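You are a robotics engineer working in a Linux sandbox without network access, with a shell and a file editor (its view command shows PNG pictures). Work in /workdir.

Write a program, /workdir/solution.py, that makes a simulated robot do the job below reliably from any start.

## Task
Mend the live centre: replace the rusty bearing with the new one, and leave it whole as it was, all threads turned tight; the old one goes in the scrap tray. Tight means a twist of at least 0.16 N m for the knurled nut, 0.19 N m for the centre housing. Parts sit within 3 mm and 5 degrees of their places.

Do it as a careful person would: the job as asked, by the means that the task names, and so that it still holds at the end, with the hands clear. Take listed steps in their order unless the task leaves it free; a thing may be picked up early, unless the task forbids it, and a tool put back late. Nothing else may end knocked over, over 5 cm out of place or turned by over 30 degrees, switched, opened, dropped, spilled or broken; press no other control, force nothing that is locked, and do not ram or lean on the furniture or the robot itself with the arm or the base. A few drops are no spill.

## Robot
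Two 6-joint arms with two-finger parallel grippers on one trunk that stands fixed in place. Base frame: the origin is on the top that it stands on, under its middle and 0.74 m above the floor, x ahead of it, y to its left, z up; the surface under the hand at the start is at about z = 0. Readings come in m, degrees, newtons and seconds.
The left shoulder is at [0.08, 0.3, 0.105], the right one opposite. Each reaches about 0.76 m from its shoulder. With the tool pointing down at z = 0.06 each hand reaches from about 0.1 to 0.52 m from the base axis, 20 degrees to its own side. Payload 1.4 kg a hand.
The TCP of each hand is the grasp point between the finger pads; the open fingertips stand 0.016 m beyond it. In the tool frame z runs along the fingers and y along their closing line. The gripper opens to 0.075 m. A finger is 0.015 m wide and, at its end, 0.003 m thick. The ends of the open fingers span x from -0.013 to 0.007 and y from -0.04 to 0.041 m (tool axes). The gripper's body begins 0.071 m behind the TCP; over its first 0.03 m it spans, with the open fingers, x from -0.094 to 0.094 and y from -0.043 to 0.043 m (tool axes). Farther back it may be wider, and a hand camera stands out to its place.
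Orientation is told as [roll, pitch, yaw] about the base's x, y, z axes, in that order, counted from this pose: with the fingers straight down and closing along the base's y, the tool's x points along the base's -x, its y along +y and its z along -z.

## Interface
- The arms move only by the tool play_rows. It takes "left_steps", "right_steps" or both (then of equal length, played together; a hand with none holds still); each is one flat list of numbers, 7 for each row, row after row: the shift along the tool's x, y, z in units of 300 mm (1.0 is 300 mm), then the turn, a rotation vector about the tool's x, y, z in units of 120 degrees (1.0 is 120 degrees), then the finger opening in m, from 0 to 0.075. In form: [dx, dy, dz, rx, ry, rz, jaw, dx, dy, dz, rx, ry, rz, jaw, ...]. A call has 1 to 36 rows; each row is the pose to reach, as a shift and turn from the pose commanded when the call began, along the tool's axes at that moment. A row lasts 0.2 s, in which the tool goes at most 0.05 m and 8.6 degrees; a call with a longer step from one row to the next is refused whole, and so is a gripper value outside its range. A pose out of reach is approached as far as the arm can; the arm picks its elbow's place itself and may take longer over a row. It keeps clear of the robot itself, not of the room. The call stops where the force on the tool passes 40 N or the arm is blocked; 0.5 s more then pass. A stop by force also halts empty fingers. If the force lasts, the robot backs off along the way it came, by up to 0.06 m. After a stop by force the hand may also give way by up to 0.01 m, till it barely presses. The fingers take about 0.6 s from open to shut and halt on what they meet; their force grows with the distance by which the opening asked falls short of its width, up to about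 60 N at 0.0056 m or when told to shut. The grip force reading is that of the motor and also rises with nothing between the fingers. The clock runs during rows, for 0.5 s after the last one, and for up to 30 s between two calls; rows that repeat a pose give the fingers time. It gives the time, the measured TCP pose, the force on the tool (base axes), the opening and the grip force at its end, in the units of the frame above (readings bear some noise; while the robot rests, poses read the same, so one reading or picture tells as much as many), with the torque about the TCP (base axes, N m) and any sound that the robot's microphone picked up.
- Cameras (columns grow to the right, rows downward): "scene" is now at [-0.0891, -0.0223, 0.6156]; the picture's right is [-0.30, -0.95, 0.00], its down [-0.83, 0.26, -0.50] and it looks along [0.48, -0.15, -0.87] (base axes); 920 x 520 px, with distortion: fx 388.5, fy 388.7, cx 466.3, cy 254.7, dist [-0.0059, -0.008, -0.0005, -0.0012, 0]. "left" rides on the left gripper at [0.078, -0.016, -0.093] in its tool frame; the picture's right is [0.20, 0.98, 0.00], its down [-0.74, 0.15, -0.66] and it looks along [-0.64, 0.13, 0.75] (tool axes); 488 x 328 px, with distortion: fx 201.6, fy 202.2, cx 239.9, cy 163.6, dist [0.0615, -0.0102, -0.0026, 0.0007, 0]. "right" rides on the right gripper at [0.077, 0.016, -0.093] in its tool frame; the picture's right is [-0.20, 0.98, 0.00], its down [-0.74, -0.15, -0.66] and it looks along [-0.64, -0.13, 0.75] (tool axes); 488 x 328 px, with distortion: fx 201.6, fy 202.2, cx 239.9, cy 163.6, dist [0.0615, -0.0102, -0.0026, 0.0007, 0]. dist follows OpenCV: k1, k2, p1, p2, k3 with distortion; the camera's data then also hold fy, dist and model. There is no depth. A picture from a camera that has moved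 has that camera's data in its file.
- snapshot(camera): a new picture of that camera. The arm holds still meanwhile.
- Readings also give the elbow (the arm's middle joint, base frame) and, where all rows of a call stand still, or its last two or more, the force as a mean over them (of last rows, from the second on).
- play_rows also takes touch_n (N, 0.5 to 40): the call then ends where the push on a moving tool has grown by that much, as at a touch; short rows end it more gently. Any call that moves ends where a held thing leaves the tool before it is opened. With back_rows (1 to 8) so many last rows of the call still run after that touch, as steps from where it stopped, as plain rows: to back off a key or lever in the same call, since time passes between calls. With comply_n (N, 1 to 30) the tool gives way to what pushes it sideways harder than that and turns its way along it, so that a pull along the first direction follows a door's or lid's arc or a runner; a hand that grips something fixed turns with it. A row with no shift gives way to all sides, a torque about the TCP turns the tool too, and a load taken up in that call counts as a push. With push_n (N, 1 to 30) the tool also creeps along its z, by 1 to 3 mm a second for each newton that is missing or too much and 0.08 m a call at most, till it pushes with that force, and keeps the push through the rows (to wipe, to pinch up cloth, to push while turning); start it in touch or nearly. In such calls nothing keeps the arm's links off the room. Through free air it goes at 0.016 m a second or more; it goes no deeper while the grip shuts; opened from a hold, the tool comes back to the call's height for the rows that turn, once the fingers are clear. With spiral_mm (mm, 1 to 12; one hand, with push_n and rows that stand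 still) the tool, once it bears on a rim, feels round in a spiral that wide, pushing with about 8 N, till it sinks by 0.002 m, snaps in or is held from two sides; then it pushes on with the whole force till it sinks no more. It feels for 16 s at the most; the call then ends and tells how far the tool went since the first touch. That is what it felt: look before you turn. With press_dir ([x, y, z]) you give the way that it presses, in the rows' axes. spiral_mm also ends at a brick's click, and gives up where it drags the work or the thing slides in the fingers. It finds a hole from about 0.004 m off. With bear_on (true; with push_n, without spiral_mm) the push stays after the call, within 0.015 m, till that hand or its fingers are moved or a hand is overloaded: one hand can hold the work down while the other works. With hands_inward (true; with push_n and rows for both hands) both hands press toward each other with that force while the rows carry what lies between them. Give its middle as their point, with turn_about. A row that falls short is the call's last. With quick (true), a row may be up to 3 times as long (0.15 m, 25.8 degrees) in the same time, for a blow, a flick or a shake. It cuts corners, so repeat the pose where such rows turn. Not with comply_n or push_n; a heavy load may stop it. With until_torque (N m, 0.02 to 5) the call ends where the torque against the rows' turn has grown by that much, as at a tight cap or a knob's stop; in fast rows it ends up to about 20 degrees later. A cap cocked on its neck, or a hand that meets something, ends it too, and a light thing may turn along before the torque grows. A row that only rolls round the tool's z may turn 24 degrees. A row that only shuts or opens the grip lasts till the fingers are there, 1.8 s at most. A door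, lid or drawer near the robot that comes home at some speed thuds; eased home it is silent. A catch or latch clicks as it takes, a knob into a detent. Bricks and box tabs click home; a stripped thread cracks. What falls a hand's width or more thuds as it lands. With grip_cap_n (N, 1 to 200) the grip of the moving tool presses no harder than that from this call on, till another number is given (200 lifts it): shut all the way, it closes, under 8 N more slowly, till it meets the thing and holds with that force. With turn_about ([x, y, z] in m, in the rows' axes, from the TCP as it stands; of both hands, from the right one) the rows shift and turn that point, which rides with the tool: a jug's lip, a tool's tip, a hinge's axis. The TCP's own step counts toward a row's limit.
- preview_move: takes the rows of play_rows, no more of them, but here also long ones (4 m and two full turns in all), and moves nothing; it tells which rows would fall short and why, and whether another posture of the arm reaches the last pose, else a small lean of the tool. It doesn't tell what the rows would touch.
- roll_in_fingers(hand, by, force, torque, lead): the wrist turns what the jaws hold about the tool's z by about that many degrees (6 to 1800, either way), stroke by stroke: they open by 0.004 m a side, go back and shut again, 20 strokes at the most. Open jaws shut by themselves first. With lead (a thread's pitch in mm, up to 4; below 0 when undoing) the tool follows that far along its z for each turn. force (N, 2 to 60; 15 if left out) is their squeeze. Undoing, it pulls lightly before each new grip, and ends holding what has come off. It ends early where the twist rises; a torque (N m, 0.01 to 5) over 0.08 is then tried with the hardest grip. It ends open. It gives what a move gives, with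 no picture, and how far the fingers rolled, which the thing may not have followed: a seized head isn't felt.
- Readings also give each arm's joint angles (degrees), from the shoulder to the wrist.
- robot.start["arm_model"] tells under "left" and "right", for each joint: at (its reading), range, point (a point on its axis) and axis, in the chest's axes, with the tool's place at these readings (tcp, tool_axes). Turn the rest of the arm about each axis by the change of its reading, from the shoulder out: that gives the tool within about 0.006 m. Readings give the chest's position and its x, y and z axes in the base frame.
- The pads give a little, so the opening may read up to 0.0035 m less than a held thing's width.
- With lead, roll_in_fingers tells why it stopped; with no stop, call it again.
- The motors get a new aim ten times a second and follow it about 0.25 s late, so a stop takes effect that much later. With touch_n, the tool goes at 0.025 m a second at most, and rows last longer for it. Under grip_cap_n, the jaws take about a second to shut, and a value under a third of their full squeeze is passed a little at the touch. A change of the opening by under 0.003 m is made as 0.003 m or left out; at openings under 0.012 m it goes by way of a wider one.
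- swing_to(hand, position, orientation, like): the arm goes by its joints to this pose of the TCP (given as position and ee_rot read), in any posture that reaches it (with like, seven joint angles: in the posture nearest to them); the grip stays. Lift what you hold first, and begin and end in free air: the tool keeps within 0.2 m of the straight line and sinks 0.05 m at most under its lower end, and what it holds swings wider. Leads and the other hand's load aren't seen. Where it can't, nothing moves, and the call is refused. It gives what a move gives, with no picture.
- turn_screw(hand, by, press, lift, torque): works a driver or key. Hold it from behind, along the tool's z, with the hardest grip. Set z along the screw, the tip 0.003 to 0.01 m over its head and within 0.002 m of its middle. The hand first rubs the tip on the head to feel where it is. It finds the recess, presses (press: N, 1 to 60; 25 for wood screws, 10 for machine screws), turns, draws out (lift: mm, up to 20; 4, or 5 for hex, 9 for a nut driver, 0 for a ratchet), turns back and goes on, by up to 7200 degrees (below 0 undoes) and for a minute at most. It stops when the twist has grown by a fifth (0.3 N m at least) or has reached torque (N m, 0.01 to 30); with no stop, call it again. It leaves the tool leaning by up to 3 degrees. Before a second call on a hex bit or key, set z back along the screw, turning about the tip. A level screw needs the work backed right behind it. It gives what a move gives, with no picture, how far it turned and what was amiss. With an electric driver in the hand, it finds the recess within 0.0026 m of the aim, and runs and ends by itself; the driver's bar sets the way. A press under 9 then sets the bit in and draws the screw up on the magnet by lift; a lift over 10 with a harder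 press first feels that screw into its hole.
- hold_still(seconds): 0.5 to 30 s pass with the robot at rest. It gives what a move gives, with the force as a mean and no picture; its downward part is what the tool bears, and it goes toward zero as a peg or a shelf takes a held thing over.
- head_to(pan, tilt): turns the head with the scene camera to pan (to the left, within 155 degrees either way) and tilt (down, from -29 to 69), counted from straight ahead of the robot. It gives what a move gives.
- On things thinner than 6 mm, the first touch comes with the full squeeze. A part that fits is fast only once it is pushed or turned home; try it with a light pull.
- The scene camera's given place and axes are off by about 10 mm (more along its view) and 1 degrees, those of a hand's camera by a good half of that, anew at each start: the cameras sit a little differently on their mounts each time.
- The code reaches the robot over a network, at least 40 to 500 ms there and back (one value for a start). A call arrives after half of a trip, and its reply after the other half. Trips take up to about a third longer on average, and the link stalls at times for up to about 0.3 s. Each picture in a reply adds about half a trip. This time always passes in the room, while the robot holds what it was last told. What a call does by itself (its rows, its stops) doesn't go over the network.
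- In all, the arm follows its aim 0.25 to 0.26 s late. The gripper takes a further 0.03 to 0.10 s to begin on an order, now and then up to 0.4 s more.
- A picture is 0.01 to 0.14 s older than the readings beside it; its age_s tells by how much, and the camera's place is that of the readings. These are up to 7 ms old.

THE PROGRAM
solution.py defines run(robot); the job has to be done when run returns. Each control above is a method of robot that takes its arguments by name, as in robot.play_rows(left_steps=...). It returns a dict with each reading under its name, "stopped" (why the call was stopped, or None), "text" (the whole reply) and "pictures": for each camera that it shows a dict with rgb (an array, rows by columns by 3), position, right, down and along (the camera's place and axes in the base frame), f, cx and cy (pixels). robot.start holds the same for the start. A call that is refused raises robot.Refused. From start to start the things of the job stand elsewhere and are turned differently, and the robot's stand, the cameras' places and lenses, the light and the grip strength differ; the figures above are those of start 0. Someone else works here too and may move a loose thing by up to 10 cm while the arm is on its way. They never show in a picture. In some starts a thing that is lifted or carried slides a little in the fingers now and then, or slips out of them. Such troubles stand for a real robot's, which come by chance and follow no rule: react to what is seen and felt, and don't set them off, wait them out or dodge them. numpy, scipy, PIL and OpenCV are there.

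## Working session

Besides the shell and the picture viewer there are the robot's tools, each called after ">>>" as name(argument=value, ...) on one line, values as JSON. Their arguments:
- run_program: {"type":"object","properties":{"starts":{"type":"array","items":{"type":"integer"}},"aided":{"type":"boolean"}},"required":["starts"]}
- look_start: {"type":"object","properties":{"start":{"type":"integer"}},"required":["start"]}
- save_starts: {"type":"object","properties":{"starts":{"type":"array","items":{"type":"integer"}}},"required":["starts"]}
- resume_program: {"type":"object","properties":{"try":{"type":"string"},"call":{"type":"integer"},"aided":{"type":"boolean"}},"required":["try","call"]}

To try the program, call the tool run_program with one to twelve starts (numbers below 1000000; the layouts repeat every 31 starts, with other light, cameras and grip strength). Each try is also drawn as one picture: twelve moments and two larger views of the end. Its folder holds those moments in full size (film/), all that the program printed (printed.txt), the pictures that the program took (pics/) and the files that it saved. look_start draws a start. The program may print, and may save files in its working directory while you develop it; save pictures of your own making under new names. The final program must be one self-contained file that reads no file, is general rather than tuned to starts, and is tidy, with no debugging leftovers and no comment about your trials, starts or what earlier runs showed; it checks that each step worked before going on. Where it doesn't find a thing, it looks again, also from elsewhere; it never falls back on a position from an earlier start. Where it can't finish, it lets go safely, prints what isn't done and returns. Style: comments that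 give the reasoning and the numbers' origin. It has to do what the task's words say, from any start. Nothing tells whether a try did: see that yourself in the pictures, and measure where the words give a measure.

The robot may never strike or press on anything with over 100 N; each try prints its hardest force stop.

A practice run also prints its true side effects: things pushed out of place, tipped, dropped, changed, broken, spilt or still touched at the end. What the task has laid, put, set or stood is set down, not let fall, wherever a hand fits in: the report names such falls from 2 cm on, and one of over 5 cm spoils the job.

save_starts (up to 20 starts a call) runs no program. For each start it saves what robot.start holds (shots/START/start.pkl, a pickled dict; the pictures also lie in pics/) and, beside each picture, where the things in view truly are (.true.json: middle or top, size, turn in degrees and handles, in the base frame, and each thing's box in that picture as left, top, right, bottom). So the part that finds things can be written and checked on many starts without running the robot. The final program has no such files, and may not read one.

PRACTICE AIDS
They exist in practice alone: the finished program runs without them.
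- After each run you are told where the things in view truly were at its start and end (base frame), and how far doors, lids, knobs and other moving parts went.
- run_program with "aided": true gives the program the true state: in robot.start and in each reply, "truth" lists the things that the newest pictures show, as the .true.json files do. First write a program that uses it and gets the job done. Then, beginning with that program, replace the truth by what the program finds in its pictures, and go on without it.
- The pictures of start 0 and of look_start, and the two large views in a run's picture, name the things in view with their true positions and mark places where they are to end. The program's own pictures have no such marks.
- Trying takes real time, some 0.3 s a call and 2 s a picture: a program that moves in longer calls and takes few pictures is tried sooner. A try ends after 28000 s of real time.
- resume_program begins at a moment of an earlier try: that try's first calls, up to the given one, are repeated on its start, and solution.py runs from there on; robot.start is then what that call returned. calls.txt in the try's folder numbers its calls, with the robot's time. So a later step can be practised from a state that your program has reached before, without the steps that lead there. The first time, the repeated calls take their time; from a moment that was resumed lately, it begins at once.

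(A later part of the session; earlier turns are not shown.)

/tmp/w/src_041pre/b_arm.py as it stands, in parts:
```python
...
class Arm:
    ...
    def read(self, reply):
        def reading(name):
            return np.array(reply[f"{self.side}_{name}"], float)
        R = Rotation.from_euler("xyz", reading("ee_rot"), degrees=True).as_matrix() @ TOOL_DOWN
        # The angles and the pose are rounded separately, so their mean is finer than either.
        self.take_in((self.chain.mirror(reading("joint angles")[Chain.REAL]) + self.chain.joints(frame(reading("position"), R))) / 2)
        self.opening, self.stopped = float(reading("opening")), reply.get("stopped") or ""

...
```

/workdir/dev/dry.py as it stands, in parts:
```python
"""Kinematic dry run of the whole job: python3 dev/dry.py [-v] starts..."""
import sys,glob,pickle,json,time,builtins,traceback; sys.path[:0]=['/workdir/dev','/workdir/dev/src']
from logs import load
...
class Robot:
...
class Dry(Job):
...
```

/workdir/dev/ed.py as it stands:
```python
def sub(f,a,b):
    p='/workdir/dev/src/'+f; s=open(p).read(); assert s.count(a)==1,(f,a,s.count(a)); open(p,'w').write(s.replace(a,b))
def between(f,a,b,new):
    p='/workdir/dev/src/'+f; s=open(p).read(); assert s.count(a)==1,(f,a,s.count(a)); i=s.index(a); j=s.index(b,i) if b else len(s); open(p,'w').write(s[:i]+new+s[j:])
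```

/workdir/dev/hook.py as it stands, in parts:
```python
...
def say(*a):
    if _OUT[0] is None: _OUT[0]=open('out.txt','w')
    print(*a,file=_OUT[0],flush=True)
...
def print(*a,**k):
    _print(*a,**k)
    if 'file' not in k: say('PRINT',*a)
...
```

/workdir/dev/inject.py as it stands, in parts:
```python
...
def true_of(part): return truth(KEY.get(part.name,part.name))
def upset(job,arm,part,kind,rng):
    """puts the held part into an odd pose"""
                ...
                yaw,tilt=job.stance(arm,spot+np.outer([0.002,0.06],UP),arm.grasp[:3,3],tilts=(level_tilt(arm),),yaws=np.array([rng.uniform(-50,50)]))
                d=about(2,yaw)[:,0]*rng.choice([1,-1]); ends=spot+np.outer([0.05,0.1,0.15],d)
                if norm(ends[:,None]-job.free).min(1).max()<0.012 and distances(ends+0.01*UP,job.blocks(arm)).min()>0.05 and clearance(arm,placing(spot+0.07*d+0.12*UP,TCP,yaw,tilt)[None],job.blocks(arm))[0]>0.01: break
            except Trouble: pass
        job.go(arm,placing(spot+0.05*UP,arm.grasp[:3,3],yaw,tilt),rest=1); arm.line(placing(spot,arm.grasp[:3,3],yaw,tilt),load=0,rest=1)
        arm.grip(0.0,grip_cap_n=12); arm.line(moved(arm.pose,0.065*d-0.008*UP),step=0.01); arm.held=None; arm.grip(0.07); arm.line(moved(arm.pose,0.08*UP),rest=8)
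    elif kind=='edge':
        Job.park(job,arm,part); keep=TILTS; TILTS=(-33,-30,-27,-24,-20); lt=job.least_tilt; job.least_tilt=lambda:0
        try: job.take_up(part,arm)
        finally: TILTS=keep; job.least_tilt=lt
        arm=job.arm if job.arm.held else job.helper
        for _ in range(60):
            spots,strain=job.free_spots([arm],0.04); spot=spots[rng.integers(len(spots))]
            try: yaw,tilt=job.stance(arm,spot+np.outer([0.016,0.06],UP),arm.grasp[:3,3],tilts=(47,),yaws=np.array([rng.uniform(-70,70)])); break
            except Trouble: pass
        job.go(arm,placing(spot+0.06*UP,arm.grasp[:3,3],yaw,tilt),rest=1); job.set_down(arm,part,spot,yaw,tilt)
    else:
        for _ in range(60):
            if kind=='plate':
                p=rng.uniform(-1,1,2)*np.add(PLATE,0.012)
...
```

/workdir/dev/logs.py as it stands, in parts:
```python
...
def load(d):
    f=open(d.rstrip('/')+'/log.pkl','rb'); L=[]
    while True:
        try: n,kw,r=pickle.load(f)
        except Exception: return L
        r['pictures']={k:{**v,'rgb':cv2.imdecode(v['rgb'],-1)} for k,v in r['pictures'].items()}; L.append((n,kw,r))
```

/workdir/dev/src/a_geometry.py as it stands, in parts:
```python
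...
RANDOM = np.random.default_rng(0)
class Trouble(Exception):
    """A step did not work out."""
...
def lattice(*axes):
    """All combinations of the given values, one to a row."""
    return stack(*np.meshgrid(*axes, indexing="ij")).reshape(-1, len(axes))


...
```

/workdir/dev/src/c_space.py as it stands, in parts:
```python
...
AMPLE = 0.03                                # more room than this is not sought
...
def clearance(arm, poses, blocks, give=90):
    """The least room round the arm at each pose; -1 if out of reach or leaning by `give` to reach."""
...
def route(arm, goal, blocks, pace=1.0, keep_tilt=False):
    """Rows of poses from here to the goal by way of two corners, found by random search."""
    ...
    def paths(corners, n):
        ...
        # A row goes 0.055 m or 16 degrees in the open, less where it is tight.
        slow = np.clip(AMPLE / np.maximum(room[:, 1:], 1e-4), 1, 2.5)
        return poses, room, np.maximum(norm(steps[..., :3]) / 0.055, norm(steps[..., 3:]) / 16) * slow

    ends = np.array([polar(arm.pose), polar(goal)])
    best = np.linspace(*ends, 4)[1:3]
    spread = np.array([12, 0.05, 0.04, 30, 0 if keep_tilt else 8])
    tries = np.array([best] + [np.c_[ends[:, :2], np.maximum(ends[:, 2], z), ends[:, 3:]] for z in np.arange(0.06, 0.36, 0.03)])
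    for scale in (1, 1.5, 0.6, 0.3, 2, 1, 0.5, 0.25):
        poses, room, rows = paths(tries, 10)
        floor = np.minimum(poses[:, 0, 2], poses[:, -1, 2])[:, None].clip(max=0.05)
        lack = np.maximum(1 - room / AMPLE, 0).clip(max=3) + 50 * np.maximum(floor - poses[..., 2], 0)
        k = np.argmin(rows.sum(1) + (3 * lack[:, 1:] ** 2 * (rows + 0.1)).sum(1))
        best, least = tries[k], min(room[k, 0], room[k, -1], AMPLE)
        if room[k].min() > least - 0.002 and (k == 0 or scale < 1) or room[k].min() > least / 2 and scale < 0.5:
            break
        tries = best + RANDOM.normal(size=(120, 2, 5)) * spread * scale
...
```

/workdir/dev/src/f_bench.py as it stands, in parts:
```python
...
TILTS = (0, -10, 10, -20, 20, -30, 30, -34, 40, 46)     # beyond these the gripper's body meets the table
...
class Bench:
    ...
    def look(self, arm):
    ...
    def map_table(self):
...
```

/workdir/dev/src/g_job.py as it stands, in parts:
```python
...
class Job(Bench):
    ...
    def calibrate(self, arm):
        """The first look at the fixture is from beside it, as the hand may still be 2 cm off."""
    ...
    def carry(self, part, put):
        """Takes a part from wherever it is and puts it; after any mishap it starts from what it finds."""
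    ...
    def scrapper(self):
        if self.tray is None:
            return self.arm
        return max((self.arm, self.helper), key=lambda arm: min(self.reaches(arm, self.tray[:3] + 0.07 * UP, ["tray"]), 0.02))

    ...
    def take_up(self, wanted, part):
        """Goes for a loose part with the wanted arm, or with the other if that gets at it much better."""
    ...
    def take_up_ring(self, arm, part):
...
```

```bash
cd /workdir; python3 - <<'E'
import sys; sys.path.insert(0,'/workdir/dev'); from ed import *
sub('c_space.py','for scale in (1, 1.5, 0.6, 0.3, 2, 1, 0.5, 0.25):','for scale in (1, 1.5, 0.6, 0.3, 2, 1, 0.5, 0.25) * 3:')
E
cat dev/ed.py; cat > /tmp/w/r16b.py <<'E'
import sys,pickle,time; sys.path[:0]=['/workdir/dev','/workdir/dev/src']; sys.argv=['x']
import dry, f_bench, c_space
from dry import *
job=Dry(Robot(16)); arm=job.arms[1]
arm.chain,arm.q,arm.error,arm.span,goal,blocks=pickle.load(open('/tmp/w/r16.pkl','rb'))
for i in range(12):
    t=time.time()
    try: p=route(arm,goal,blocks); print(len(p),clearance(arm,p,blocks).min().round(4),p[:,2].max().round(3),round(time.time()-t,2))
    except Trouble as e: print(e,round(time.time()-t,2))
print(p); print(clearance(arm,p,blocks))
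E
python3 /tmp/w/r16b.py
```

```text
def sub(f,a,b):
    p='/workdir/dev/src/'+f; s=open(p).read(); assert s.count(a)==1,(f,a,s.count(a)); open(p,'w').write(s.replace(a,b))
def between(f,a,b,new):
    p='/workdir/dev/src/'+f; s=open(p).read(); assert s.count(a)==1,(f,a,s.count(a)); i=s.index(a); j=s.index(b,i) if b else len(s); open(p,'w').write(s[:i]+new+s[j:])
21 0.0205 0.162 0.32
17 0.0205 0.198 0.29
there is no clear way for the arm 0.28
there is no clear way for the arm 0.29
21 0.0067 0.14 0.42
there is no clear way for the arm 0.29
there is no clear way for the arm 0.43
14 0.0205 0.132 0.44
there is no clear way for the arm 0.28
there is no clear way for the arm 0.29
19 0.0205 0.244 0.42
20 0.0205 0.222 0.3
[[  0.198  -0.386   0.077 -45.265  -1.438]
 [  0.194  -0.382   0.109 -32.87   -3.815]
 [  0.191  -0.377   0.141 -20.838  -6.121]
 [  0.187  -0.372   0.179  -6.254  -8.917]
 [  0.182  -0.366   0.219   8.974 -11.836]
 [  0.208  -0.349   0.222  11.067 -10.389]
 [  0.244  -0.314   0.204   5.699  -6.638]
 [  0.268  -0.27    0.188   0.816  -3.226]
 [  0.28   -0.22    0.173  -3.676  -0.087]
 [  0.28   -0.17    0.16   -7.754   2.763]
 [  0.269  -0.12    0.147 -11.615   5.461]
 [  0.249  -0.073   0.135 -15.313   8.046]
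 [  0.231  -0.039   0.126 -15.339   9.68 ]
 [  0.236  -0.008   0.114  -1.525   9.728]
 [  0.239   0.027   0.1    13.981   9.783]
 [  0.24    0.062   0.086  29.486   9.837]
 [  0.238   0.098   0.073  44.976   9.892]
 [  0.233   0.135   0.059  60.482   9.947]
 [  0.228   0.162   0.049  71.895   9.987]
 [  0.226   0.171   0.046  75.661  10.   ]]
[0.029 0.023 0.025 0.034 0.045 0.047 0.043 0.054 0.05  0.028 0.034 0.049 0.021 0.035 0.042 0.033 0.03  0.034 0.023 0.021]
```

```bash
cd /workdir; python3 - <<'E'
import sys; sys.path.insert(0,'/workdir/dev'); from ed import *
between('c_space.py','    for scale in (1, 1.5, 0.6','    if room.min() < min(room[0]','''    for fineness, scale in lattice((10, 20, 30), (1, 1.5, 0.6, 0.3, 2, 1, 0.5, 0.25)):     # a coarse check may step over the shaft
        poses, room, rows = paths(tries, int(fineness))
        floor = np.minimum(poses[:, 0, 2], poses[:, -1, 2])[:, None].clip(max=0.05)
        lack = np.maximum(1 - room / AMPLE, 0).clip(max=3) + 50 * np.maximum(floor - poses[..., 2], 0)
        k = np.argmin(rows.sum(1) + (3 * lack[:, 1:] ** 2 * (rows + 0.1)).sum(1))
        best, least = tries[k], min(room[k, 0], room[k, -1], AMPLE)
        poses, room, rows = (v[0] for v in paths(best[None], 30))
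        if room.min() > least - 0.003 and (k == 0 or scale < 1) or room.min() > least / 2 and scale < 0.5:
            break
        tries = best + RANDOM.normal(size=(120, 2, 5)) * spread * scale
        tries[0] = best
''')
E
python3 /tmp/w/r16b.py | head -12; sed -n '/^def route/,$p' dev/src/c_space.py | tail -22
```

```text
21 0.0205 0.162 0.34
17 0.0205 0.198 0.3
13 0.0205 0.141 4.08
14 0.0205 0.163 0.94
13 0.0205 0.125 0.99
23 0.0205 0.214 0.33
16 0.0205 0.131 0.44
15 0.0205 0.18 0.44
17 0.0205 0.184 0.83
17 0.0205 0.258 0.31
17 0.0205 0.249 0.3
13 0.0205 0.162 2.12

    ends = np.array([polar(arm.pose), polar(goal)])
    best = np.linspace(*ends, 4)[1:3]
    spread = np.array([12, 0.05, 0.04, 30, 0 if keep_tilt else 8])
    tries = np.array([best] + [np.c_[ends[:, :2], np.maximum(ends[:, 2], z), ends[:, 3:]] for z in np.arange(0.06, 0.36, 0.03)])
    for fineness, scale in lattice((10, 20, 30), (1, 1.5, 0.6, 0.3, 2, 1, 0.5, 0.25)):     # a coarse check may step over the shaft
        poses, room, rows = paths(tries, int(fineness))
        floor = np.minimum(poses[:, 0, 2], poses[:, -1, 2])[:, None].clip(max=0.05)
        lack = np.maximum(1 - room / AMPLE, 0).clip(max=3) + 50 * np.maximum(floor - poses[..., 2], 0)
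        k = np.argmin(rows.sum(1) + (3 * lack[:, 1:] ** 2 * (rows + 0.1)).sum(1))
        best, least = tries[k], min(room[k, 0], room[k, -1], AMPLE)
        poses, room, rows = (v[0] for v in paths(best[None], 30))
        if room.min() > least - 0.003 and (k == 0 or scale < 1) or room.min() > least / 2 and scale < 0.5:
            break
        tries = best + RANDOM.normal(size=(120, 2, 5)) * spread * scale
        tries[0] = best
    if room.min() < min(room[0], room[-1], 0.002) - 0.002 or room[-1] < -0.5:
        raise Trouble("there is no clear way for the arm")
    clock = np.r_[0, np.cumsum(rows + 1e-6)] / pace
    n = int(clock[-1]) + 2
    speed = np.minimum(np.minimum(np.arange(n) + 1, n - np.arange(n) - 0.3), 2)     # eased at both ends
    return stack(*(np.interp(np.cumsum(speed) / speed.sum() * clock[-1], clock, column) for column in poses.T))
```

```bash
cd /workdir; python3 - <<'E'
import sys; sys.path.insert(0,'/workdir/dev'); from ed import *
sub('c_space.py','    spread = np.array([12,','    scatter = np.array([12,')
sub('c_space.py','* spread * scale','* scatter * scale')
s=open('/workdir/dev/inject.py').read()
s=s.replace("""        try: job.take_up(part,arm)
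        finally: TILTS=keep; job.least_tilt=lt
        arm=job.arm if job.arm.held else job.helper
""","""        try:
            arm.span=part.gape
            for _ in range(3):
                if not arm.held: job.take_up_ring(arm,part)
        finally: TILTS=keep; job.least_tilt=lt
        if not arm.held: raise Trouble('not retaken')
""")
open('/workdir/dev/inject.py','w').write(s)
open('/workdir/dev/x13.py','w').write(s+'''
class Test(Job):
    pending=None
    def park(s,arm,part,taker=None):
        if not s.pending: return Job.park(s,arm,part,taker)
        kind,s.pending=s.pending,None
        if kind=='tray' and (s.tray is None or s.scrapper() is not arm): kind='edge'
        upset(s,arm,part,kind,s.rng)
        part.sure=False; s.look(arm); s.t0=_LAST['clock']; say('UPSET',part.name,kind,true_of(part))
        raise Trouble('injected')
def run(robot):
    job=Test(robot); job.rng=np.random.default_rng(int(abs(robot.start['right_position'][0])*1e5)); kinds=list(job.rng.permutation(['edge']*3+['plate']*2+['tray','ring','mast']))+['lie']
    job.map_table(); job.calibrate(job.arm)
    for part in (job.housing,job.nut,*job.rings,job.rusty,job.new):
        job.pending=kind=kinds.pop(); job.t0=_LAST['clock']
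        try: job.carry(part,job.park); res='ok'
        except Trouble as e: res='skip '+str(e)
        say('RESULT',part.name,kind,res,round(_LAST['clock']-job.t0),true_of(part))
''')
E
python3 dev/build.py dev dev/x13.py; cp -r dev/src /tmp/w/src_042
```

```text
2209 lines
```

>>> run_program(starts=[9,3], aided=true)

```text
start 9: the program ran to its end; ended at 1205 s after 634 calls; force stops 0; side effects: none; picture: runs/042_start9/film.png
truly, at the start (base frame, m): new bearing middle [0.135, 0.129, 0.006], turned 16.0 degrees; centre housing middle [0.19, -0.06, 0.124], turned -90.0 degrees; scrap tray middle [0.2, -0.39, 0.013], turned -88.0 degrees; leaflet middle [0.419, -0.011, 0.133], turned -94.0 degrees
truly, at the end (base frame, m): new bearing middle [0.371, -0.313, 0.006], turned 27.0 degrees; brass sleeve middle [0.177, -0.196, 0.007], turned -109.0 degrees; thrust race middle [0.269, 0.044, 0.006], turned 160.0 degrees; black distance ring middle [0.31, -0.312, 0.004], turned 106.0 degrees; red bearing middle [0.194, 0.061, 0.005], turned -72.0 degrees; green seal middle [0.237, -0.18, 0.004], turned 55.0 degrees; knurled nut middle [0.119, 0.042, 0.006], turned 28.0 degrees; centre housing middle [0.469, -0.428, 0.078], turned 93.0 degrees; rusty bearing middle [0.266, -0.251, 0.006], turned 62.0 degrees; scrap tray middle [0.2, -0.39, 0.013], turned -88.0 degrees; leaflet middle [0.419, -0.011, 0.133], turned -94.0 degrees
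Centre housing: injected; trying again.
Looking for the centre housing.
Looking for the centre housing.
Looking for the centre housing.
Looking for the centre housing.
Looking for the centre housing.
Looking for the centre housing.
Looking for the centre housing.
Looking for the centre housing.
Looking for the centre housing.
Looking for the centre housing.
Looking for the centre housing.
Looking for the centre housing.
Looking for the centre housing.
Looking for the centre housing.
Knurled nut: injected; trying again.
Looking for the knurled nut.
Green seal: injected; trying again.
Looking for the green seal.
Red bearing: injected; trying again.
Looking for the red bearing.
Distance ring: injected; trying again.
Looking for the distance ring.
Thrust race: injected; trying again.
Looking for the thrust race.
Brass spacer: injected; trying again.
Looking for the brass spacer.
Looking for the brass spacer.
Rusty bearing: injected; trying again.
Looking for the rusty bearing.
New bearing: the arm would meet the robot's own body; trying again.

start 3: the program ran to its end; ended at 813 s after 412 calls; force stops 0; side effects: none; picture: runs/042_start3/film.png
truly, at the start (base frame, m): new bearing middle [0.205, 0.2, 0.006], turned 61.0 degrees; centre housing middle [0.19, 0.09, 0.124], turned -90.0 degrees; scrap top [0.2, -0.24, 0.004], turned -88.0 degrees; scrap tray middle [0.2, -0.24, 0.013], turned -88.0 degrees; leaflet middle [0.479, -0.049, 0.133], turned -99.0 degrees
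truly, at the end (base frame, m): new bearing middle [0.342, 0.299, 0.006], turned 61.0 degrees; brass sleeve middle [0.283, 0.282, 0.007], turned -33.0 degrees; thrust race middle [0.342, 0.207, 0.006], turned -52.0 degrees; black distance ring middle [0.284, 0.194, 0.004], turned -59.0 degrees; red bearing middle [0.301, 0.046, 0.005], turned -140.0 degrees; green seal middle [0.21, -0.028, 0.004], turned -88.0 degrees; knurled nut middle [0.136, -0.028, 0.006], turned -28.0 degrees; centre housing middle [0.179, 0.301, 0.024], turned -43.0 degrees; rusty bearing middle [0.269, -0.031, 0.006], turned -159.0 degrees; scrap top [0.2, -0.24, 0.004], turned -88.0 degrees; leaflet middle [0.479, -0.049, 0.133], turned -99.0 degrees; scrap tray middle [0.2, -0.24, 0.013], turned -88.0 degrees
Centre housing: injected; trying again.
Looking for the centre housing.
Centre housing: the hand has no room there; trying again.
Centre housing: the hand has no room there; trying again.
Centre housing: the hand has no room there; trying again.
Centre housing: the hand has no room there; trying again.
Centre housing: the hand has no room there; trying again.
Centre housing: the hand has no room there; trying again.
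Centre housing: the hand has no room there; trying again.
Centre housing: the hand has no room there; trying again.
Centre housing: the hand has no room there; trying again.
Centre housing: the hand has no room there; trying again.
Centre housing: the hand has no room there; trying again.
Centre housing: the hand has no room there; trying again.
Centre housing: the hand has no room there; trying again.
Centre housing: the hand has no room there; trying again.
Centre housing: the hand has no room there; trying again.
Centre housing: the hand has no room there; trying again.
Centre housing: the hand has no room there; trying again.
Centre housing: the hand has no room there; trying again.
Centre housing: the hand has no room there; trying again.
Centre housing: the hand has no room there; trying again.
Centre housing: the hand has no room there; trying again.
Centre housing: the hand has no room there; trying again.
Centre housing: the hand has no room there; trying again.
Centre housing: the hand has no room there; trying again.
Centre housing: the hand has no room there; trying again.
Centre housing: the hand has no room there; trying again.
Centre housing: the hand has no room there; trying again.
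Knurled nut: injected; trying again.
Looking for the knurled nut.
Green seal: injected; trying again.
Looking for the green seal.
Red bearing: injected; trying again.
Looking for the red bearing.
Distance ring: injected; trying again.
Looking for the distance ring.
Distance ring: the hand has no room to get at it; trying again.
Looking for the distance ring.
Thrust race: injected; trying again.
Looking for the thrust race.
Brass spacer: the arm would meet the robot's own body; trying again.
Rusty bearing: injected; trying again.
Looking for the rusty bearing.
New bearing: injected; trying again.
Looking for the new bearing.
```

```bash
cd /workdir; for s in 9 3; do echo "#### $s"; grep -E "^(RESULT|UPSET|INJECT)" runs/042_start$s/out.txt | cut -c1-260; done; grep -vE "^    #" runs/042_start9/out.txt | sed -n '/UPSET centre/,/RESULT centre/p' | cut -c1-200 | head -150
```

```text
#### 9
INJECT centre housing lie
UPSET centre housing lie {'name': 'centre housing', 'centre': [0.411, -0.413, 0.024], 'size': [0.047, 0.047, 0.156], 'yaw': 74.0, 'tilt': 90, 'foot_top_z': [-0.003, 0.05]}
RESULT centre housing lie skip the centre housing would not go where it belongs 388 {'name': 'centre housing', 'centre': [0.469, -0.428, 0.078], 'size': [0.047, 0.047, 0.156], 'yaw': 93.0, 'tilt': 0, 'foot_top_z': [0.0, 0.156]}
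INJECT knurled nut plate
UPSET knurled nut plate {'name': 'knurled nut', 'centre': [0.109, -0.108, 0.006], 'size': [0.03, 0.03, 0.012], 'yaw': 137.0, 'tilt': 180, 'foot_top_z': [0.0, 0.012]}
RESULT knurled nut plate ok 29 {'name': 'knurled nut', 'centre': [0.119, 0.042, 0.006], 'size': [0.03, 0.03, 0.012], 'yaw': 28.0, 'tilt': 180, 'foot_top_z': [0.0, 0.012]}
INJECT green seal edge
UPSET green seal edge {'name': 'green seal', 'centre': [0.247, -0.579, 0.004], 'size': [0.028, 0.028, 0.008], 'yaw': -55.0, 'tilt': 0, 'foot_top_z': [0.0, 0.008]}
RESULT green seal edge ok 28 {'name': 'green seal', 'centre': [0.237, -0.18, 0.004], 'size': [0.028, 0.028, 0.008], 'yaw': 55.0, 'tilt': 0, 'foot_top_z': [0.0, 0.008]}
INJECT red bearing ring
UPSET red bearing ring {'name': 'red bearing', 'centre': [0.115, 0.118, 0.012], 'size': [0.032, 0.032, 0.009], 'yaw': -75.0, 'tilt': 31, 'foot_top_z': [-0.002, 0.026]}
RESULT red bearing ring ok 49 {'name': 'red bearing', 'centre': [0.194, 0.061, 0.005], 'size': [0.032, 0.032, 0.009], 'yaw': -72.0, 'tilt': 0, 'foot_top_z': [0.0, 0.009]}
INJECT distance ring tray
UPSET distance ring tray {'name': 'black distance ring', 'centre': [0.205, -0.276, 0.004], 'size': [0.024, 0.024, 0.008], 'yaw': 177.0, 'tilt': 180, 'foot_top_z': [0.0, 0.008]}
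RESULT distance ring tray ok 27 {'name': 'black distance ring', 'centre': [0.31, -0.312, 0.004], 'size': [0.024, 0.024, 0.008], 'yaw': 106.0, 'tilt': 180, 'foot_top_z': [0.0, 0.008]}
INJECT thrust race edge
UPSET thrust race edge {'name': 'thrust race', 'centre': [0.143, -0.586, 0.006], 'size': [0.032, 0.032, 0.012], 'yaw': -7.0, 'tilt': 0, 'foot_top_z': [0.0, 0.012]}
RESULT thrust race edge ok 30 {'name': 'thrust race', 'centre': [0.269, 0.044, 0.006], 'size': [0.032, 0.032, 0.012], 'yaw': 160.0, 'tilt': 0, 'foot_top_z': [0.0, 0.012]}
INJECT brass spacer edge
UPSET brass spacer edge {'name': 'brass sleeve', 'centre': [0.377, -0.477, 0.013], 'size': [0.026, 0.026, 0.014], 'yaw': 43.0, 'tilt': 90, 'foot_top_z': [-0.004, 0.03]}
RESULT brass spacer edge ok 117 {'name': 'brass sleeve', 'centre': [0.177, -0.196, 0.007], 'size': [0.026, 0.026, 0.014], 'yaw': -109.0, 'tilt': 180, 'foot_top_z': [0.0, 0.014]}
INJECT rusty bearing plate
UPSET rusty bearing plate {'name': 'rusty bearing', 'centre': [0.244, -0.1, 0.012], 'size': [0.035, 0.035, 0.011], 'yaw': -130.0, 'tilt': 24, 'foot_top_z': [-0.003, 0.027]}
RESULT rusty bearing plate ok 52 {'name': 'rusty bearing', 'centre': [0.266, -0.251, 0.006], 'size': [0.035, 0.035, 0.011], 'yaw': 62.0, 'tilt': 0, 'foot_top_z': [0.0, 0.011]}
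INJECT new bearing mast
RESULT new bearing mast ok 43 {'name': 'new bearing', 'centre': [0.371, -0.313, 0.006], 'size': [0.035, 0.035, 0.011], 'yaw': 27.0, 'tilt': 0, 'foot_top_z': [0.0, 0.011]}
#### 3
INJECT centre housing lie
UPSET centre housing lie {'name': 'centre housing', 'centre': [0.179, 0.301, 0.024], 'size': [0.047, 0.047, 0.156], 'yaw': -43.0, 'tilt': 90, 'foot_top_z': [-0.004, 0.051]}
RESULT centre housing lie skip the centre housing would not go where it belongs 10 {'name': 'centre housing', 'centre': [0.179, 0.301, 0.024], 'size': [0.047, 0.047, 0.156], 'yaw': -43.0, 'tilt': 90, 'foot_top_z': [-0.004, 0.051]}
INJECT knurled nut edge
UPSET knurled nut edge {'name': 'knurled nut', 'centre': [0.151, 0.618, 0.006], 'size': [0.03, 0.03, 0.012], 'yaw': 140.0, 'tilt': 0, 'foot_top_z': [0.0, 0.012]}
RESULT knurled nut edge ok 30 {'name': 'knurled nut', 'centre': [0.136, -0.028, 0.006], 'size': [0.03, 0.03, 0.012], 'yaw': -28.0, 'tilt': 0, 'foot_top_z': [0.0, 0.012]}
INJECT green seal edge
UPSET green seal edge {'name': 'green seal', 'centre': [0.138, 0.66, 0.004], 'size': [0.028, 0.028, 0.008], 'yaw': 53.0, 'tilt': 0, 'foot_top_z': [0.0, 0.008]}
RESULT green seal edge ok 32 {'name': 'green seal', 'centre': [0.21, -0.028, 0.004], 'size': [0.028, 0.028, 0.008], 'yaw': -88.0, 'tilt': 0, 'foot_top_z': [0.0, 0.008]}
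INJECT red bearing plate
UPSET red bearing plate {'name': 'red bearing', 'centre': [0.242, 0.065, 0.011], 'size': [0.032, 0.032, 0.009], 'yaw': -76.0, 'tilt': 30, 'foot_top_z': [-0.002, 0.025]}
RESULT red bearing plate ok 78 {'name': 'red bearing', 'centre': [0.301, 0.046, 0.005], 'size': [0.032, 0.032, 0.009], 'yaw': -140.0, 'tilt': 0, 'foot_top_z': [0.0, 0.009]}
INJECT distance ring ring
UPSET distance ring ring {'name': 'black distance ring', 'centre': [0.189, 0.213, 0.011], 'size': [0.024, 0.024, 0.008], 'yaw': -64.0, 'tilt': 43, 'foot_top_z': [-0.003, 0.024]}
RESULT distance ring ring ok 50 {'name': 'black distance ring', 'centre': [0.284, 0.194, 0.004], 'size': [0.024, 0.024, 0.008], 'yaw': -59.0, 'tilt': 0, 'foot_top_z': [0.0, 0.008]}
INJECT thrust race edge
UPSET thrust race edge {'name': 'thrust race', 'centre': [0.288, 0.528, 0.006], 'size': [0.032, 0.032, 0.012], 'yaw': 6.0, 'tilt': 0, 'foot_top_z': [0.0, 0.012]}
RESULT thrust race edge ok 29 {'name': 'thrust race', 'centre': [0.342, 0.207, 0.006], 'size': [0.032, 0.032, 0.012], 'yaw': -52.0, 'tilt': 0, 'foot_top_z': [0.0, 0.012]}
INJECT brass spacer mast
RESULT brass spacer mast ok 36 {'name': 'brass sleeve', 'centre': [0.283, 0.282, 0.007], 'size': [0.026, 0.026, 0.014], 'yaw': -33.0, 'tilt': 0, 'foot_top_z': [0.0, 0.014]}
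INJECT rusty bearing edge
UPSET rusty bearing edge {'name': 'rusty bearing', 'centre': [0.08, -0.083, 0.006], 'size': [0.035, 0.035, 0.011], 'yaw': 135.0, 'tilt': 0, 'foot_top_z': [0.0, 0.011]}
RESULT rusty bearing tray ok 33 {'name': 'rusty bearing', 'centre': [0.269, -0.031, 0.006], 'size': [0.035, 0.035, 0.011], 'yaw': -159.0, 'tilt': 0, 'foot_top_z': [0.0, 0.011]}
INJECT new bearing plate
UPSET new bearing plate {'name': 'new bearing', 'centre': [0.137, 0.02, 0.011], 'size': [0.035, 0.035, 0.011], 'yaw': -50.0, 'tilt': 22, 'foot_top_z': [-0.001, 0.023]}
RESULT new bearing plate ok 48 {'name': 'new bearing', 'centre': [0.342, 0.299, 0.006], 'size': [0.035, 0.035, 0.011], 'yaw': 61.0, 'tilt': 0, 'foot_top_z': [0.0, 0.011]}
UPSET centre housing lie {'name': 'centre housing', 'centre': [0.411, -0.413, 0.024], 'size': [0.047, 0.047, 0.156], 'yaw': 74.0, 'tilt': 90, 'foot_top_z': [-0.003, 0.05]}
PRINT Centre housing: injected; trying again.
=== centre housing: park
PRINT Looking for the centre housing.
  spy centre housing [0.17: o0.17 c0.15 t0.23] [0.5555, -0.5542, -0.0002, -0.0] tint [-0.13 -0.12 -0.05]
  rummage centre housing [0.33: o0.33 c0.31 t0.72] [0.4204, -0.4166, -0.0051, 0.5244, 1.5815] lean 85
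        T thrust race [0.19, -0.06, 0.083] tilt 0 z [0.077, 0.089]
        T red bearing [0.19, -0.06, 0.102] tilt 0 z [0.097, 0.106]
        T green seal [0.19, -0.06, 0.11] tilt 0 z [0.106, 0.114]
        T knurled nut [0.19, -0.06, 0.121] tilt 0 z [0.115, 0.127]
        T rusty bearing [0.19, -0.06, 0.058] tilt 0 z [0.052, 0.063]
  feet [1.00: o1.00 c0.97 t1.00] [0.0051, 0.0, 0.0127, 0.0009, 0.0031, -0.0226]
  spy centre housing [0.27: o0.27 c0.44 t0.73] [0.4096, -0.6329, 0.0005, 0.0] tint [-1.1  -0.2  -0.05]
  rummage centre housing [0.78: o0.78 c0.57 t0.87] [0.401, -0.4115, -0.0021, 0.3797, 1.5258] lean 90
=== centre housing: park
  stance yaw_rel 5 tilt 30 room 32
  loose centre housing [0.08: o0.08 c0.18 t0.56] [0.4112, -0.4108, 0.0005, 0.0] off [10.24  0.73  0.51] tint [-0.73 -0.23 -0.07]
  rummage centre housing [0.70: o0.70 c0.69 t0.79] [0.4053, -0.4126, -0.0011, 0.4375, 1.4986] lean 89
        T centre housing [0.472, -0.43, 0.086] tilt 4 z [0.006, 0.166]
        T centre housing [0.468, -0.428, 0.078] tilt 0 z [0.0, 0.156]
=== centre housing: park
  stance yaw_rel -40 tilt 35 room 20
  loose centre housing [0.68: o0.68 c0.69 t0.84] [0.4751, -0.4322, 0.001, -0.0] off [-0.3   0.89  0.98] tint [-0.85 -0.03 -0.02]
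  spy centre housing [0.24: o0.24 c0.32 t0.28] [0.5218, -0.6261, -0.0009, -0.0] tint [-0.63 -0.45 -0.04]
  rummage centre housing [0.29: o0.29 c0.53 t0.86] [0.4724, -0.4221, -0.0046, -1.4897, -0.6105] lean 88
=== centre housing: park
PRINT Looking for the centre housing.
  spy centre housing [0.22: o0.22 c0.35 t0.28] [0.5227, -0.6254, -0.0005, 0.0] tint [-0.63 -0.44 -0.04]
  rummage centre housing [0.38: o0.38 c0.52 t0.85] [0.4724, -0.4166, 0.0026, -1.5071, -0.5649] lean 88
  feet [1.00: o1.00 c0.97 t1.00] [0.005, 0.0, 0.0127, 0.0009, 0.0032, -0.0227]
  spy centre housing [0.88: o0.88 c0.67 t0.76] [0.4707, -0.4295, -0.0007, 0.0] tint [-1.41 -0.07 -0.  ]
=== centre housing: park
  stance yaw_rel -45 tilt 35 room 21
  loose centre housing [0.69: o0.69 c0.70 t0.85] [0.4747, -0.4323, 0.0012, -0.0] off [ 3.93 -2.84  1.88] tint [-0.86 -0.03 -0.02]
  spy centre housing [0.18: o0.18 c0.35 t0.25] [0.4959, -0.6231, -0.0005, 0.0] tint [-0.66 -0.51 -0.05]
  rummage centre housing [0.31: o0.31 c0.51 t0.87] [0.4717, -0.4195, -0.0013, -1.5265, -0.5197] lean 88
=== centre housing: park
PRINT Looking for the centre housing.
  spy centre housing [0.21: o0.21 c0.33 t0.25] [0.4949, -0.6237, -0.0004, -0.0] tint [-0.66 -0.53 -0.04]
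  rummage centre housing [0.38: o0.38 c0.41 t0.86] [0.4774, -0.4121, -0.0076, 1.5216, 0.8949] lean 79
  feet [1.00: o1.00 c0.97 t1.00] [0.0049, 0.0003, 0.0125, 0.0013, 0.0034, -0.0227]
  spy centre housing [0.38: o0.38 c0.39 t0.67] [0.1428, -0.0541, 0.0001, 0.0] tint [-0.82 -0.2  -0.06]
  rummage centre housing [0.43: o0.43 c0.38 t0.91] [0.4826, -0.4376, 0.0014, -1.0303, -1.1648] lean 89
  spy centre housing [0.24: o0.24 c0.39 t0.18] [0.2913, -0.6593, 0.0006, -0.0] tint [-0.75 -0.66 -0.06]
  rummage centre housing [0.27: o0.27 c0.45 t0.40] [0.5115, -0.663, 0.0005, 0.4646, 1.5802] lean 86
  spy centre housing [0.32: o0.32 c0.27 t0.52] [0.4489, -0.4072, 0.0001, -0.0] tint [-0.45 -0.02 -0.01]
  rummage centre housing [0.42: o0.42 c0.41 t0.92] [0.4854, -0.4359, -0.0008, 0.966, 1.246] lean 90
        T white plug gauge [0.14, -0.92, 0.036] tilt 0 z [0.0, 0.072]
  spy centre housing [0.14: o0.14 c0.23 t0.51] [0.3939, -0.6846, 0.0003, 0.0] tint [-0.87 -0.34 -0.07]
  rummage centre housing [0.45: o0.45 c0.43 t0.61] [0.5404, -0.6754, 0.0022, -2.1123, -0.0266] lean 59
  spy centre housing [0.88: o0.88 c0.63 t0.85] [0.4738, -0.4276, 0.0006, -0.0] tint [-1.25 -0.1  -0.02]
=== centre housing: park
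  stance yaw_rel -45 tilt 35 room 24
  loose centre housing [0.67: o0.67 c0.71 t0.86] [0.4751, -0.4323, 0.0012, 0.0] off [ 1.22 -4.71  0.55] tint [-0.91 -0.01 -0.01]
  spy centre housing [0.12: o0.12 c0.29 t0.28] [0.5648, -0.6226, -0.0002, -0.0] tint [-0.5  -0.53 -0.06]
  rummage centre housing [0.25: o0.25 c0.37 t0.84] [0.4846, -0.4178, -0.0005, -1.5751, -0.0468] lean 90
=== centre housing: park
PRINT Looking for the centre housing.
  spy centre housing [0.24: o0.24 c0.37 t0.19] [0.5063, -0.6293, 0.0005, 0.0] tint [-0.66 -0.66 -0.05]
  rummage centre housing [0.27: o0.27 c0.37 t0.84] [0.4838, -0.4177, -0.0007, -1.5847, -0.0798] lean 89
  feet [1.00: o1.00 c0.97 t1.00] [0.005, 0.0002, 0.0126, 0.0011, 0.0033, -0.0228]
  spy centre housing [0.29: o0.29 c0.41 t0.92] [0.4069, -0.635, -0.0, 0.0] tint [-1.12 -0.2  -0.05]
  rummage centre housing [0.47: o0.47 c0.45 t0.88] [0.4128, -0.6914, -0.0011, -0.0393, 1.5469] lean 89
  spy centre housing [0.17: o0.17 c0.35 t0.18] [0.2762, -0.6599, 0.0007, -0.0] tint [-0.71 -0.63 -0.07]
  rummage centre housing [0.24: o0.24 c0.47 t0.38] [0.5082, -0.6633, 0.0011, 0.441, 1.5893] lean 85
  spy centre housing [0.33: o0.33 c0.45 t0.42] [0.5355, -0.638, 0.0, 0.0] tint [-0.78 -0.35 -0.05]
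  rummage centre housing [0.27: o0.27 c0.46 t0.91] [0.4826, -0.4361, -0.0037, -0.8254, -1.3908] lean 87
  spy centre housing [0.17: o0.17 c0.22 t0.51] [0.3956, -0.6853, 0.0001, 0.0] tint [-0.81 -0.31 -0.05]
  rummage centre housing [0.44: o0.44 c0.41 t0.61] [0.5371, -0.6729, 0.0061, -2.1004, -0.0705] lean 60
  spy centre housing [0.85: o0.85 c0.64 t0.84] [0.4724, -0.4262, 0.0016, 0.0] tint [-1.26 -0.08 -0.02]
=== centre housing: park
  stance yaw_rel -45 tilt 35 room 24
  loose centre housing [0.71: o0.71 c0.71 t0.85] [0.4754, -0.432, 0.0013, -0.0] off [ 2.96 -5.81 -0.32] tint [-0.94 -0.04 -0.01]
  spy centre housing [0.15: o0.15 c0.30 t0.29] [0.5654, -0.6228, -0.0002, -0.0] tint [-0.51 -0.56 -0.05]
  rummage centre housing [0.24: o0.24 c0.34 t0.82] [0.4861, -0.4176, -0.0002, -1.6005, -0.0116] lean 88
=== centre housing: park
PRINT Looking for the centre housing.
  spy centre housing [0.19: o0.19 c0.29 t0.29] [0.5652, -0.6222, -0.0003, -0.0] tint [-0.52 -0.54 -0.05]
  rummage centre housing [0.29: o0.29 c0.31 t0.82] [0.4918, -0.4176, 0.0006, -1.5938, 0.1569] lean 88
  feet [1.00: o1.00 c0.98 t1.00] [0.0053, -0.0002, 0.0126, 0.0006, 0.0028, -0.0225]
  spy centre housing [0.22: o0.22 c0.39 t0.89] [0.4061, -0.6355, -0.0, 0.0] tint [-1.14 -0.2  -0.05]
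  rummage centre housing [0.49: o0.49 c0.47 t0.87] [0.4129, -0.6915, -0.0007, -0.0156, 1.5577] lean 89
  spy centre housing [0.24: o0.24 c0.31 t0.31] [0.5372, -0.6603, 0.0007, -0.0] tint [-0.88 -0.62 -0.06]
  rummage centre housing [0.23: o0.23 c0.46 t0.38] [0.5052, -0.6692, -0.0008, 0.2341, 1.5293] lean 89
  spy centre housing [0.35: o0.35 c0.26 t0.53] [0.4479, -0.4108, 0.0001, 0.0] tint [-0.44 -0.03 -0.01]
  rummage centre housing [0.29: o0.29 c0.46 t0.92] [0.4821, -0.4312, -0.0039, 1.2289, 1.0347] lean 88
  spy centre housing [0.12: o0.12 c0.23 t0.49] [0.3915, -0.6856, 0.0001, -0.0] tint [-0.74 -0.33 -0.06]
  rummage centre housing [0.44: o0.44 c0.51 t0.46] [0.5191, -0.6879, -0.0024, 0.0767, -1.614] lean 87
  spy centre housing [0.79: o0.79 c0.63 t0.83] [0.4726, -0.4254, 0.002, 0.0] tint [-1.27 -0.1  -0.02]
  rummage centre housing [0.36: o0.36 c0.47 t0.93] [0.483, -0.4355, -0.0021, 0.9416, 1.2235] lean 88
=== centre housing: park
  stance yaw_rel -45 tilt 35 room 24
  loose centre housing [0.71: o0.71 c0.70 t0.86] [0.4746, -0.4326, 0.0015, 0.0] off [ 1.96 -7.18 -0.47] tint [-0.92 -0.03 -0.01]
  spy centre housing [0.15: o0.15 c0.37 t0.23] [0.5067, -0.6288, 0.0005, 0.0] tint [-0.6  -0.64 -0.05]
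  rummage centre housing [0.24: o0.24 c0.31 t0.81] [0.4893, -0.4172, -0.0003, -1.602, 0.3272] lean 86
=== centre housing: park
PRINT Looking for the centre housing.
  spy centre housing [0.14: o0.14 c0.32 t0.32] [0.5614, -0.6275, -0.0004, 0.0] tint [-0.64 -0.62 -0.05]
  rummage centre housing [0.25: o0.25 c0.33 t0.81] [0.49, -0.4175, 0.0002, -1.6172, 0.086] lean 87
  feet [1.00: o1.00 c0.98 t1.00] [0.0049, 0.0002, 0.0127, 0.0011, 0.0033, -0.0227]
  spy centre housing [0.38: o0.38 c0.45 t0.71] [0.4078, -0.6323, 0.0002, 0.0] tint [-1.12 -0.2  -0.08]
  rummage centre housing [0.48: o0.48 c0.48 t0.89] [0.4176, -0.6887, -0.005, -0.2061, 1.4354] lean 83
  spy centre housing [0.14: o0.14 c0.30 t0.36] [0.545, -0.6591, 0.0006, 0.0] tint [-0.73 -0.62 -0.05]
  rummage centre housing [0.24: o0.24 c0.45 t0.38] [0.5113, -0.6635, 0.0014, 0.4281, 1.5722] lean 87
  spy centre housing [0.32: o0.32 c0.27 t0.54] [0.4483, -0.4079, 0.0001, 0.0] tint [-0.45 -0.03 -0.01]
  rummage centre housing [0.29: o0.29 c0.42 t0.90] [0.483, -0.4293, -0.0057, 0.784, 1.3809] lean 89
  spy centre housing [0.12: o0.12 c0.22 t0.49] [0.3928, -0.6841, 0.0002, 0.0] tint [-0.79 -0.34 -0.06]
  rummage centre housing [0.32: o0.32 c0.38 t0.67] [0.514, -0.6663, -0.0004, -0.1143, -1.5185] lean 87
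  spy centre housing [0.82: o0.82 c0.64 t0.83] [0.4757, -0.4283, 0.0003, -0.0] tint [-1.27 -0.11 -0.02]
=== centre housing: park
  stance yaw_rel -40 tilt 35 room 19
  loose centre housing [0.67: o0.67 c0.69 t0.86] [0.4763, -0.4336, 0.0028, -0.0] off [ 0.6  -5.29  2.49] tint [-0.89 -0.04 -0.01]
  spy centre housing [0.15: o0.15 c0.31 t0.30] [0.5664, -0.6299, -0.0004, 0.0] tint [-0.55 -0.59 -0.06]
  rummage centre housing [0.21: o0.21 c0.32 t0.82] [0.4879, -0.4166, 0.0026, -1.6146, -0.0435] lean 87
=== centre housing: park
PRINT Looking for the centre housing.
  spy centre housing [0.13: o0.13 c0.39 t0.23] [0.4604, -0.6256, -0.0006, 0.0] tint [-0.71 -0.65 -0.05]
  rummage centre housing [0.23: o0.23 c0.34 t0.80] [0.4956, -0.4172, -0.0003, -1.5886, 0.2204] lean 88
  feet [1.00: o1.00 c0.97 t1.00] [0.0052, -0.0001, 0.0127, 0.0006, 0.003, -0.0225]
  spy centre housing [0.40: o0.40 c0.41 t0.66] [0.1485, -0.0551, 0.0001, 0.0] tint [-0.9  -0.37 -0.08]
  rummage centre housing [0.41: o0.41 c0.39 t0.90] [0.4863, -0.4422, -0.0021, -0.8596, -1.3143] lean 90
  spy centre housing [0.19: o0.19 c0.27 t0.31] [0.541, -0.6611, 0.0004, -0.0] tint [-0.85 -0.63 -0.06]
  rummage centre housing [0.21: o0.21 c0.45 t0.39] [0.5082, -0.6698, -0.0006, 0.2357, 1.556] lean 90
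  spy centre housing [0.29: o0.29 c0.46 t0.44] [0.5372, -0.6334, 0.0001, -0.0] tint [-0.75 -0.32 -0.05]
  rummage centre housing [0.43: o0.43 c0.42 t0.91] [0.4863, -0.4341, -0.0014, 0.9442, 1.2536] lean 90
  spy centre housing [0.12: o0.12 c0.22 t0.45] [0.3952, -0.6839, 0.0002, -0.0] tint [-0.63 -0.35 -0.05]
  rummage centre housing [0.26: o0.33 c0.17 t0.88] [0.5475, -0.6698, -0.0015, -1.2606, -0.9671] lean 89
  spy centre housing [0.89: o0.89 c0.64 t0.85] [0.4749, -0.4271, 0.0007, 0.0] tint [-1.27 -0.11 -0.01]
=== centre housing: park
  stance yaw_rel -45 tilt 35 room 23
  loose centre housing [0.76: o0.76 c0.71 t0.85] [0.4747, -0.433, 0.0008, 0.0] off [-0.14 -5.87  0.08] tint [-0.91 -0.03 -0.01]
  spy centre housing [0.21: o0.21 c0.29 t0.29] [0.5655, -0.6247, -0.0004, -0.0] tint [-0.5  -0.58 -0.05]
  rummage centre housing [0.25: o0.25 c0.34 t0.81] [0.4562, -0.432, -0.0027, -1.1787, -1.1154] lean 87
=== centre housing: park
PRINT Looking for the centre housing.
  spy centre housing [0.22: o0.22 c0.30 t0.27] [0.5593, -0.6259, -0.0008, 0.0] tint [-0.66 -0.59 -0.06]
  rummage centre housing [0.29: o0.29 c0.37 t0.82] [0.4876, -0.418, -0.0006, -1.6014, 0.0664] lean 88
  feet [1.00: o1.00 c0.97 t1.00] [0.0049, -0.0001, 0.0127, 0.0007, 0.0034, -0.0227]
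  spy centre housing [0.28: o0.28 c0.41 t0.91] [0.4031, -0.6382, -0.0001, 0.0] tint [-1.13 -0.19 -0.06]
  rummage centre housing [0.41: o0.41 c0.47 t0.88] [0.4091, -0.6915, -0.0012, -0.0356, 1.5448] lean 89
  spy centre housing [0.14: o0.14 c0.29 t0.36] [0.5442, -0.6595, 0.0006, 0.0] tint [-0.82 -0.63 -0.06]
  rummage centre housing [0.26: o0.26 c0.51 t0.51] [0.5349, -0.6614, 0.0066, 0.8326, 1.9763] lean 57
  spy centre housing [0.29: o0.29 c0.27 t0.53] [0.4481, -0.4099, 0.0, -0.0] tint [-0.43 -0.03 -0.  ]
  rummage centre housing [0.39: o0.39 c0.45 t0.91] [0.4809, -0.4349, -0.0046, 1.1148, 1.1005] lean 90
  spy centre housing [0.12: o0.12 c0.22 t0.49] [0.3934, -0.6846, 0.0001, 0.0] tint [-0.78 -0.34 -0.06]
  rummage centre housing [0.40: o0.40 c0.40 t0.56] [0.4799, -0.6671, -0.0016, -0.0361, 1.608] lean 88
  spy centre housing [0.86: o0.86 c0.64 t0.82] [0.4721, -0.4252, 0.0019, 0.0] tint [-1.3  -0.09 -0.02]
=== centre housing: park
  stance yaw_rel -45 tilt 35 room 24
  loose centre housing [0.68: o0.68 c0.71 t0.85] [0.4747, -0.4326, 0.0014, 0.0] off [ 2.56 -7.4  -0.53] tint [-0.89 -0.03 -0.01]
```

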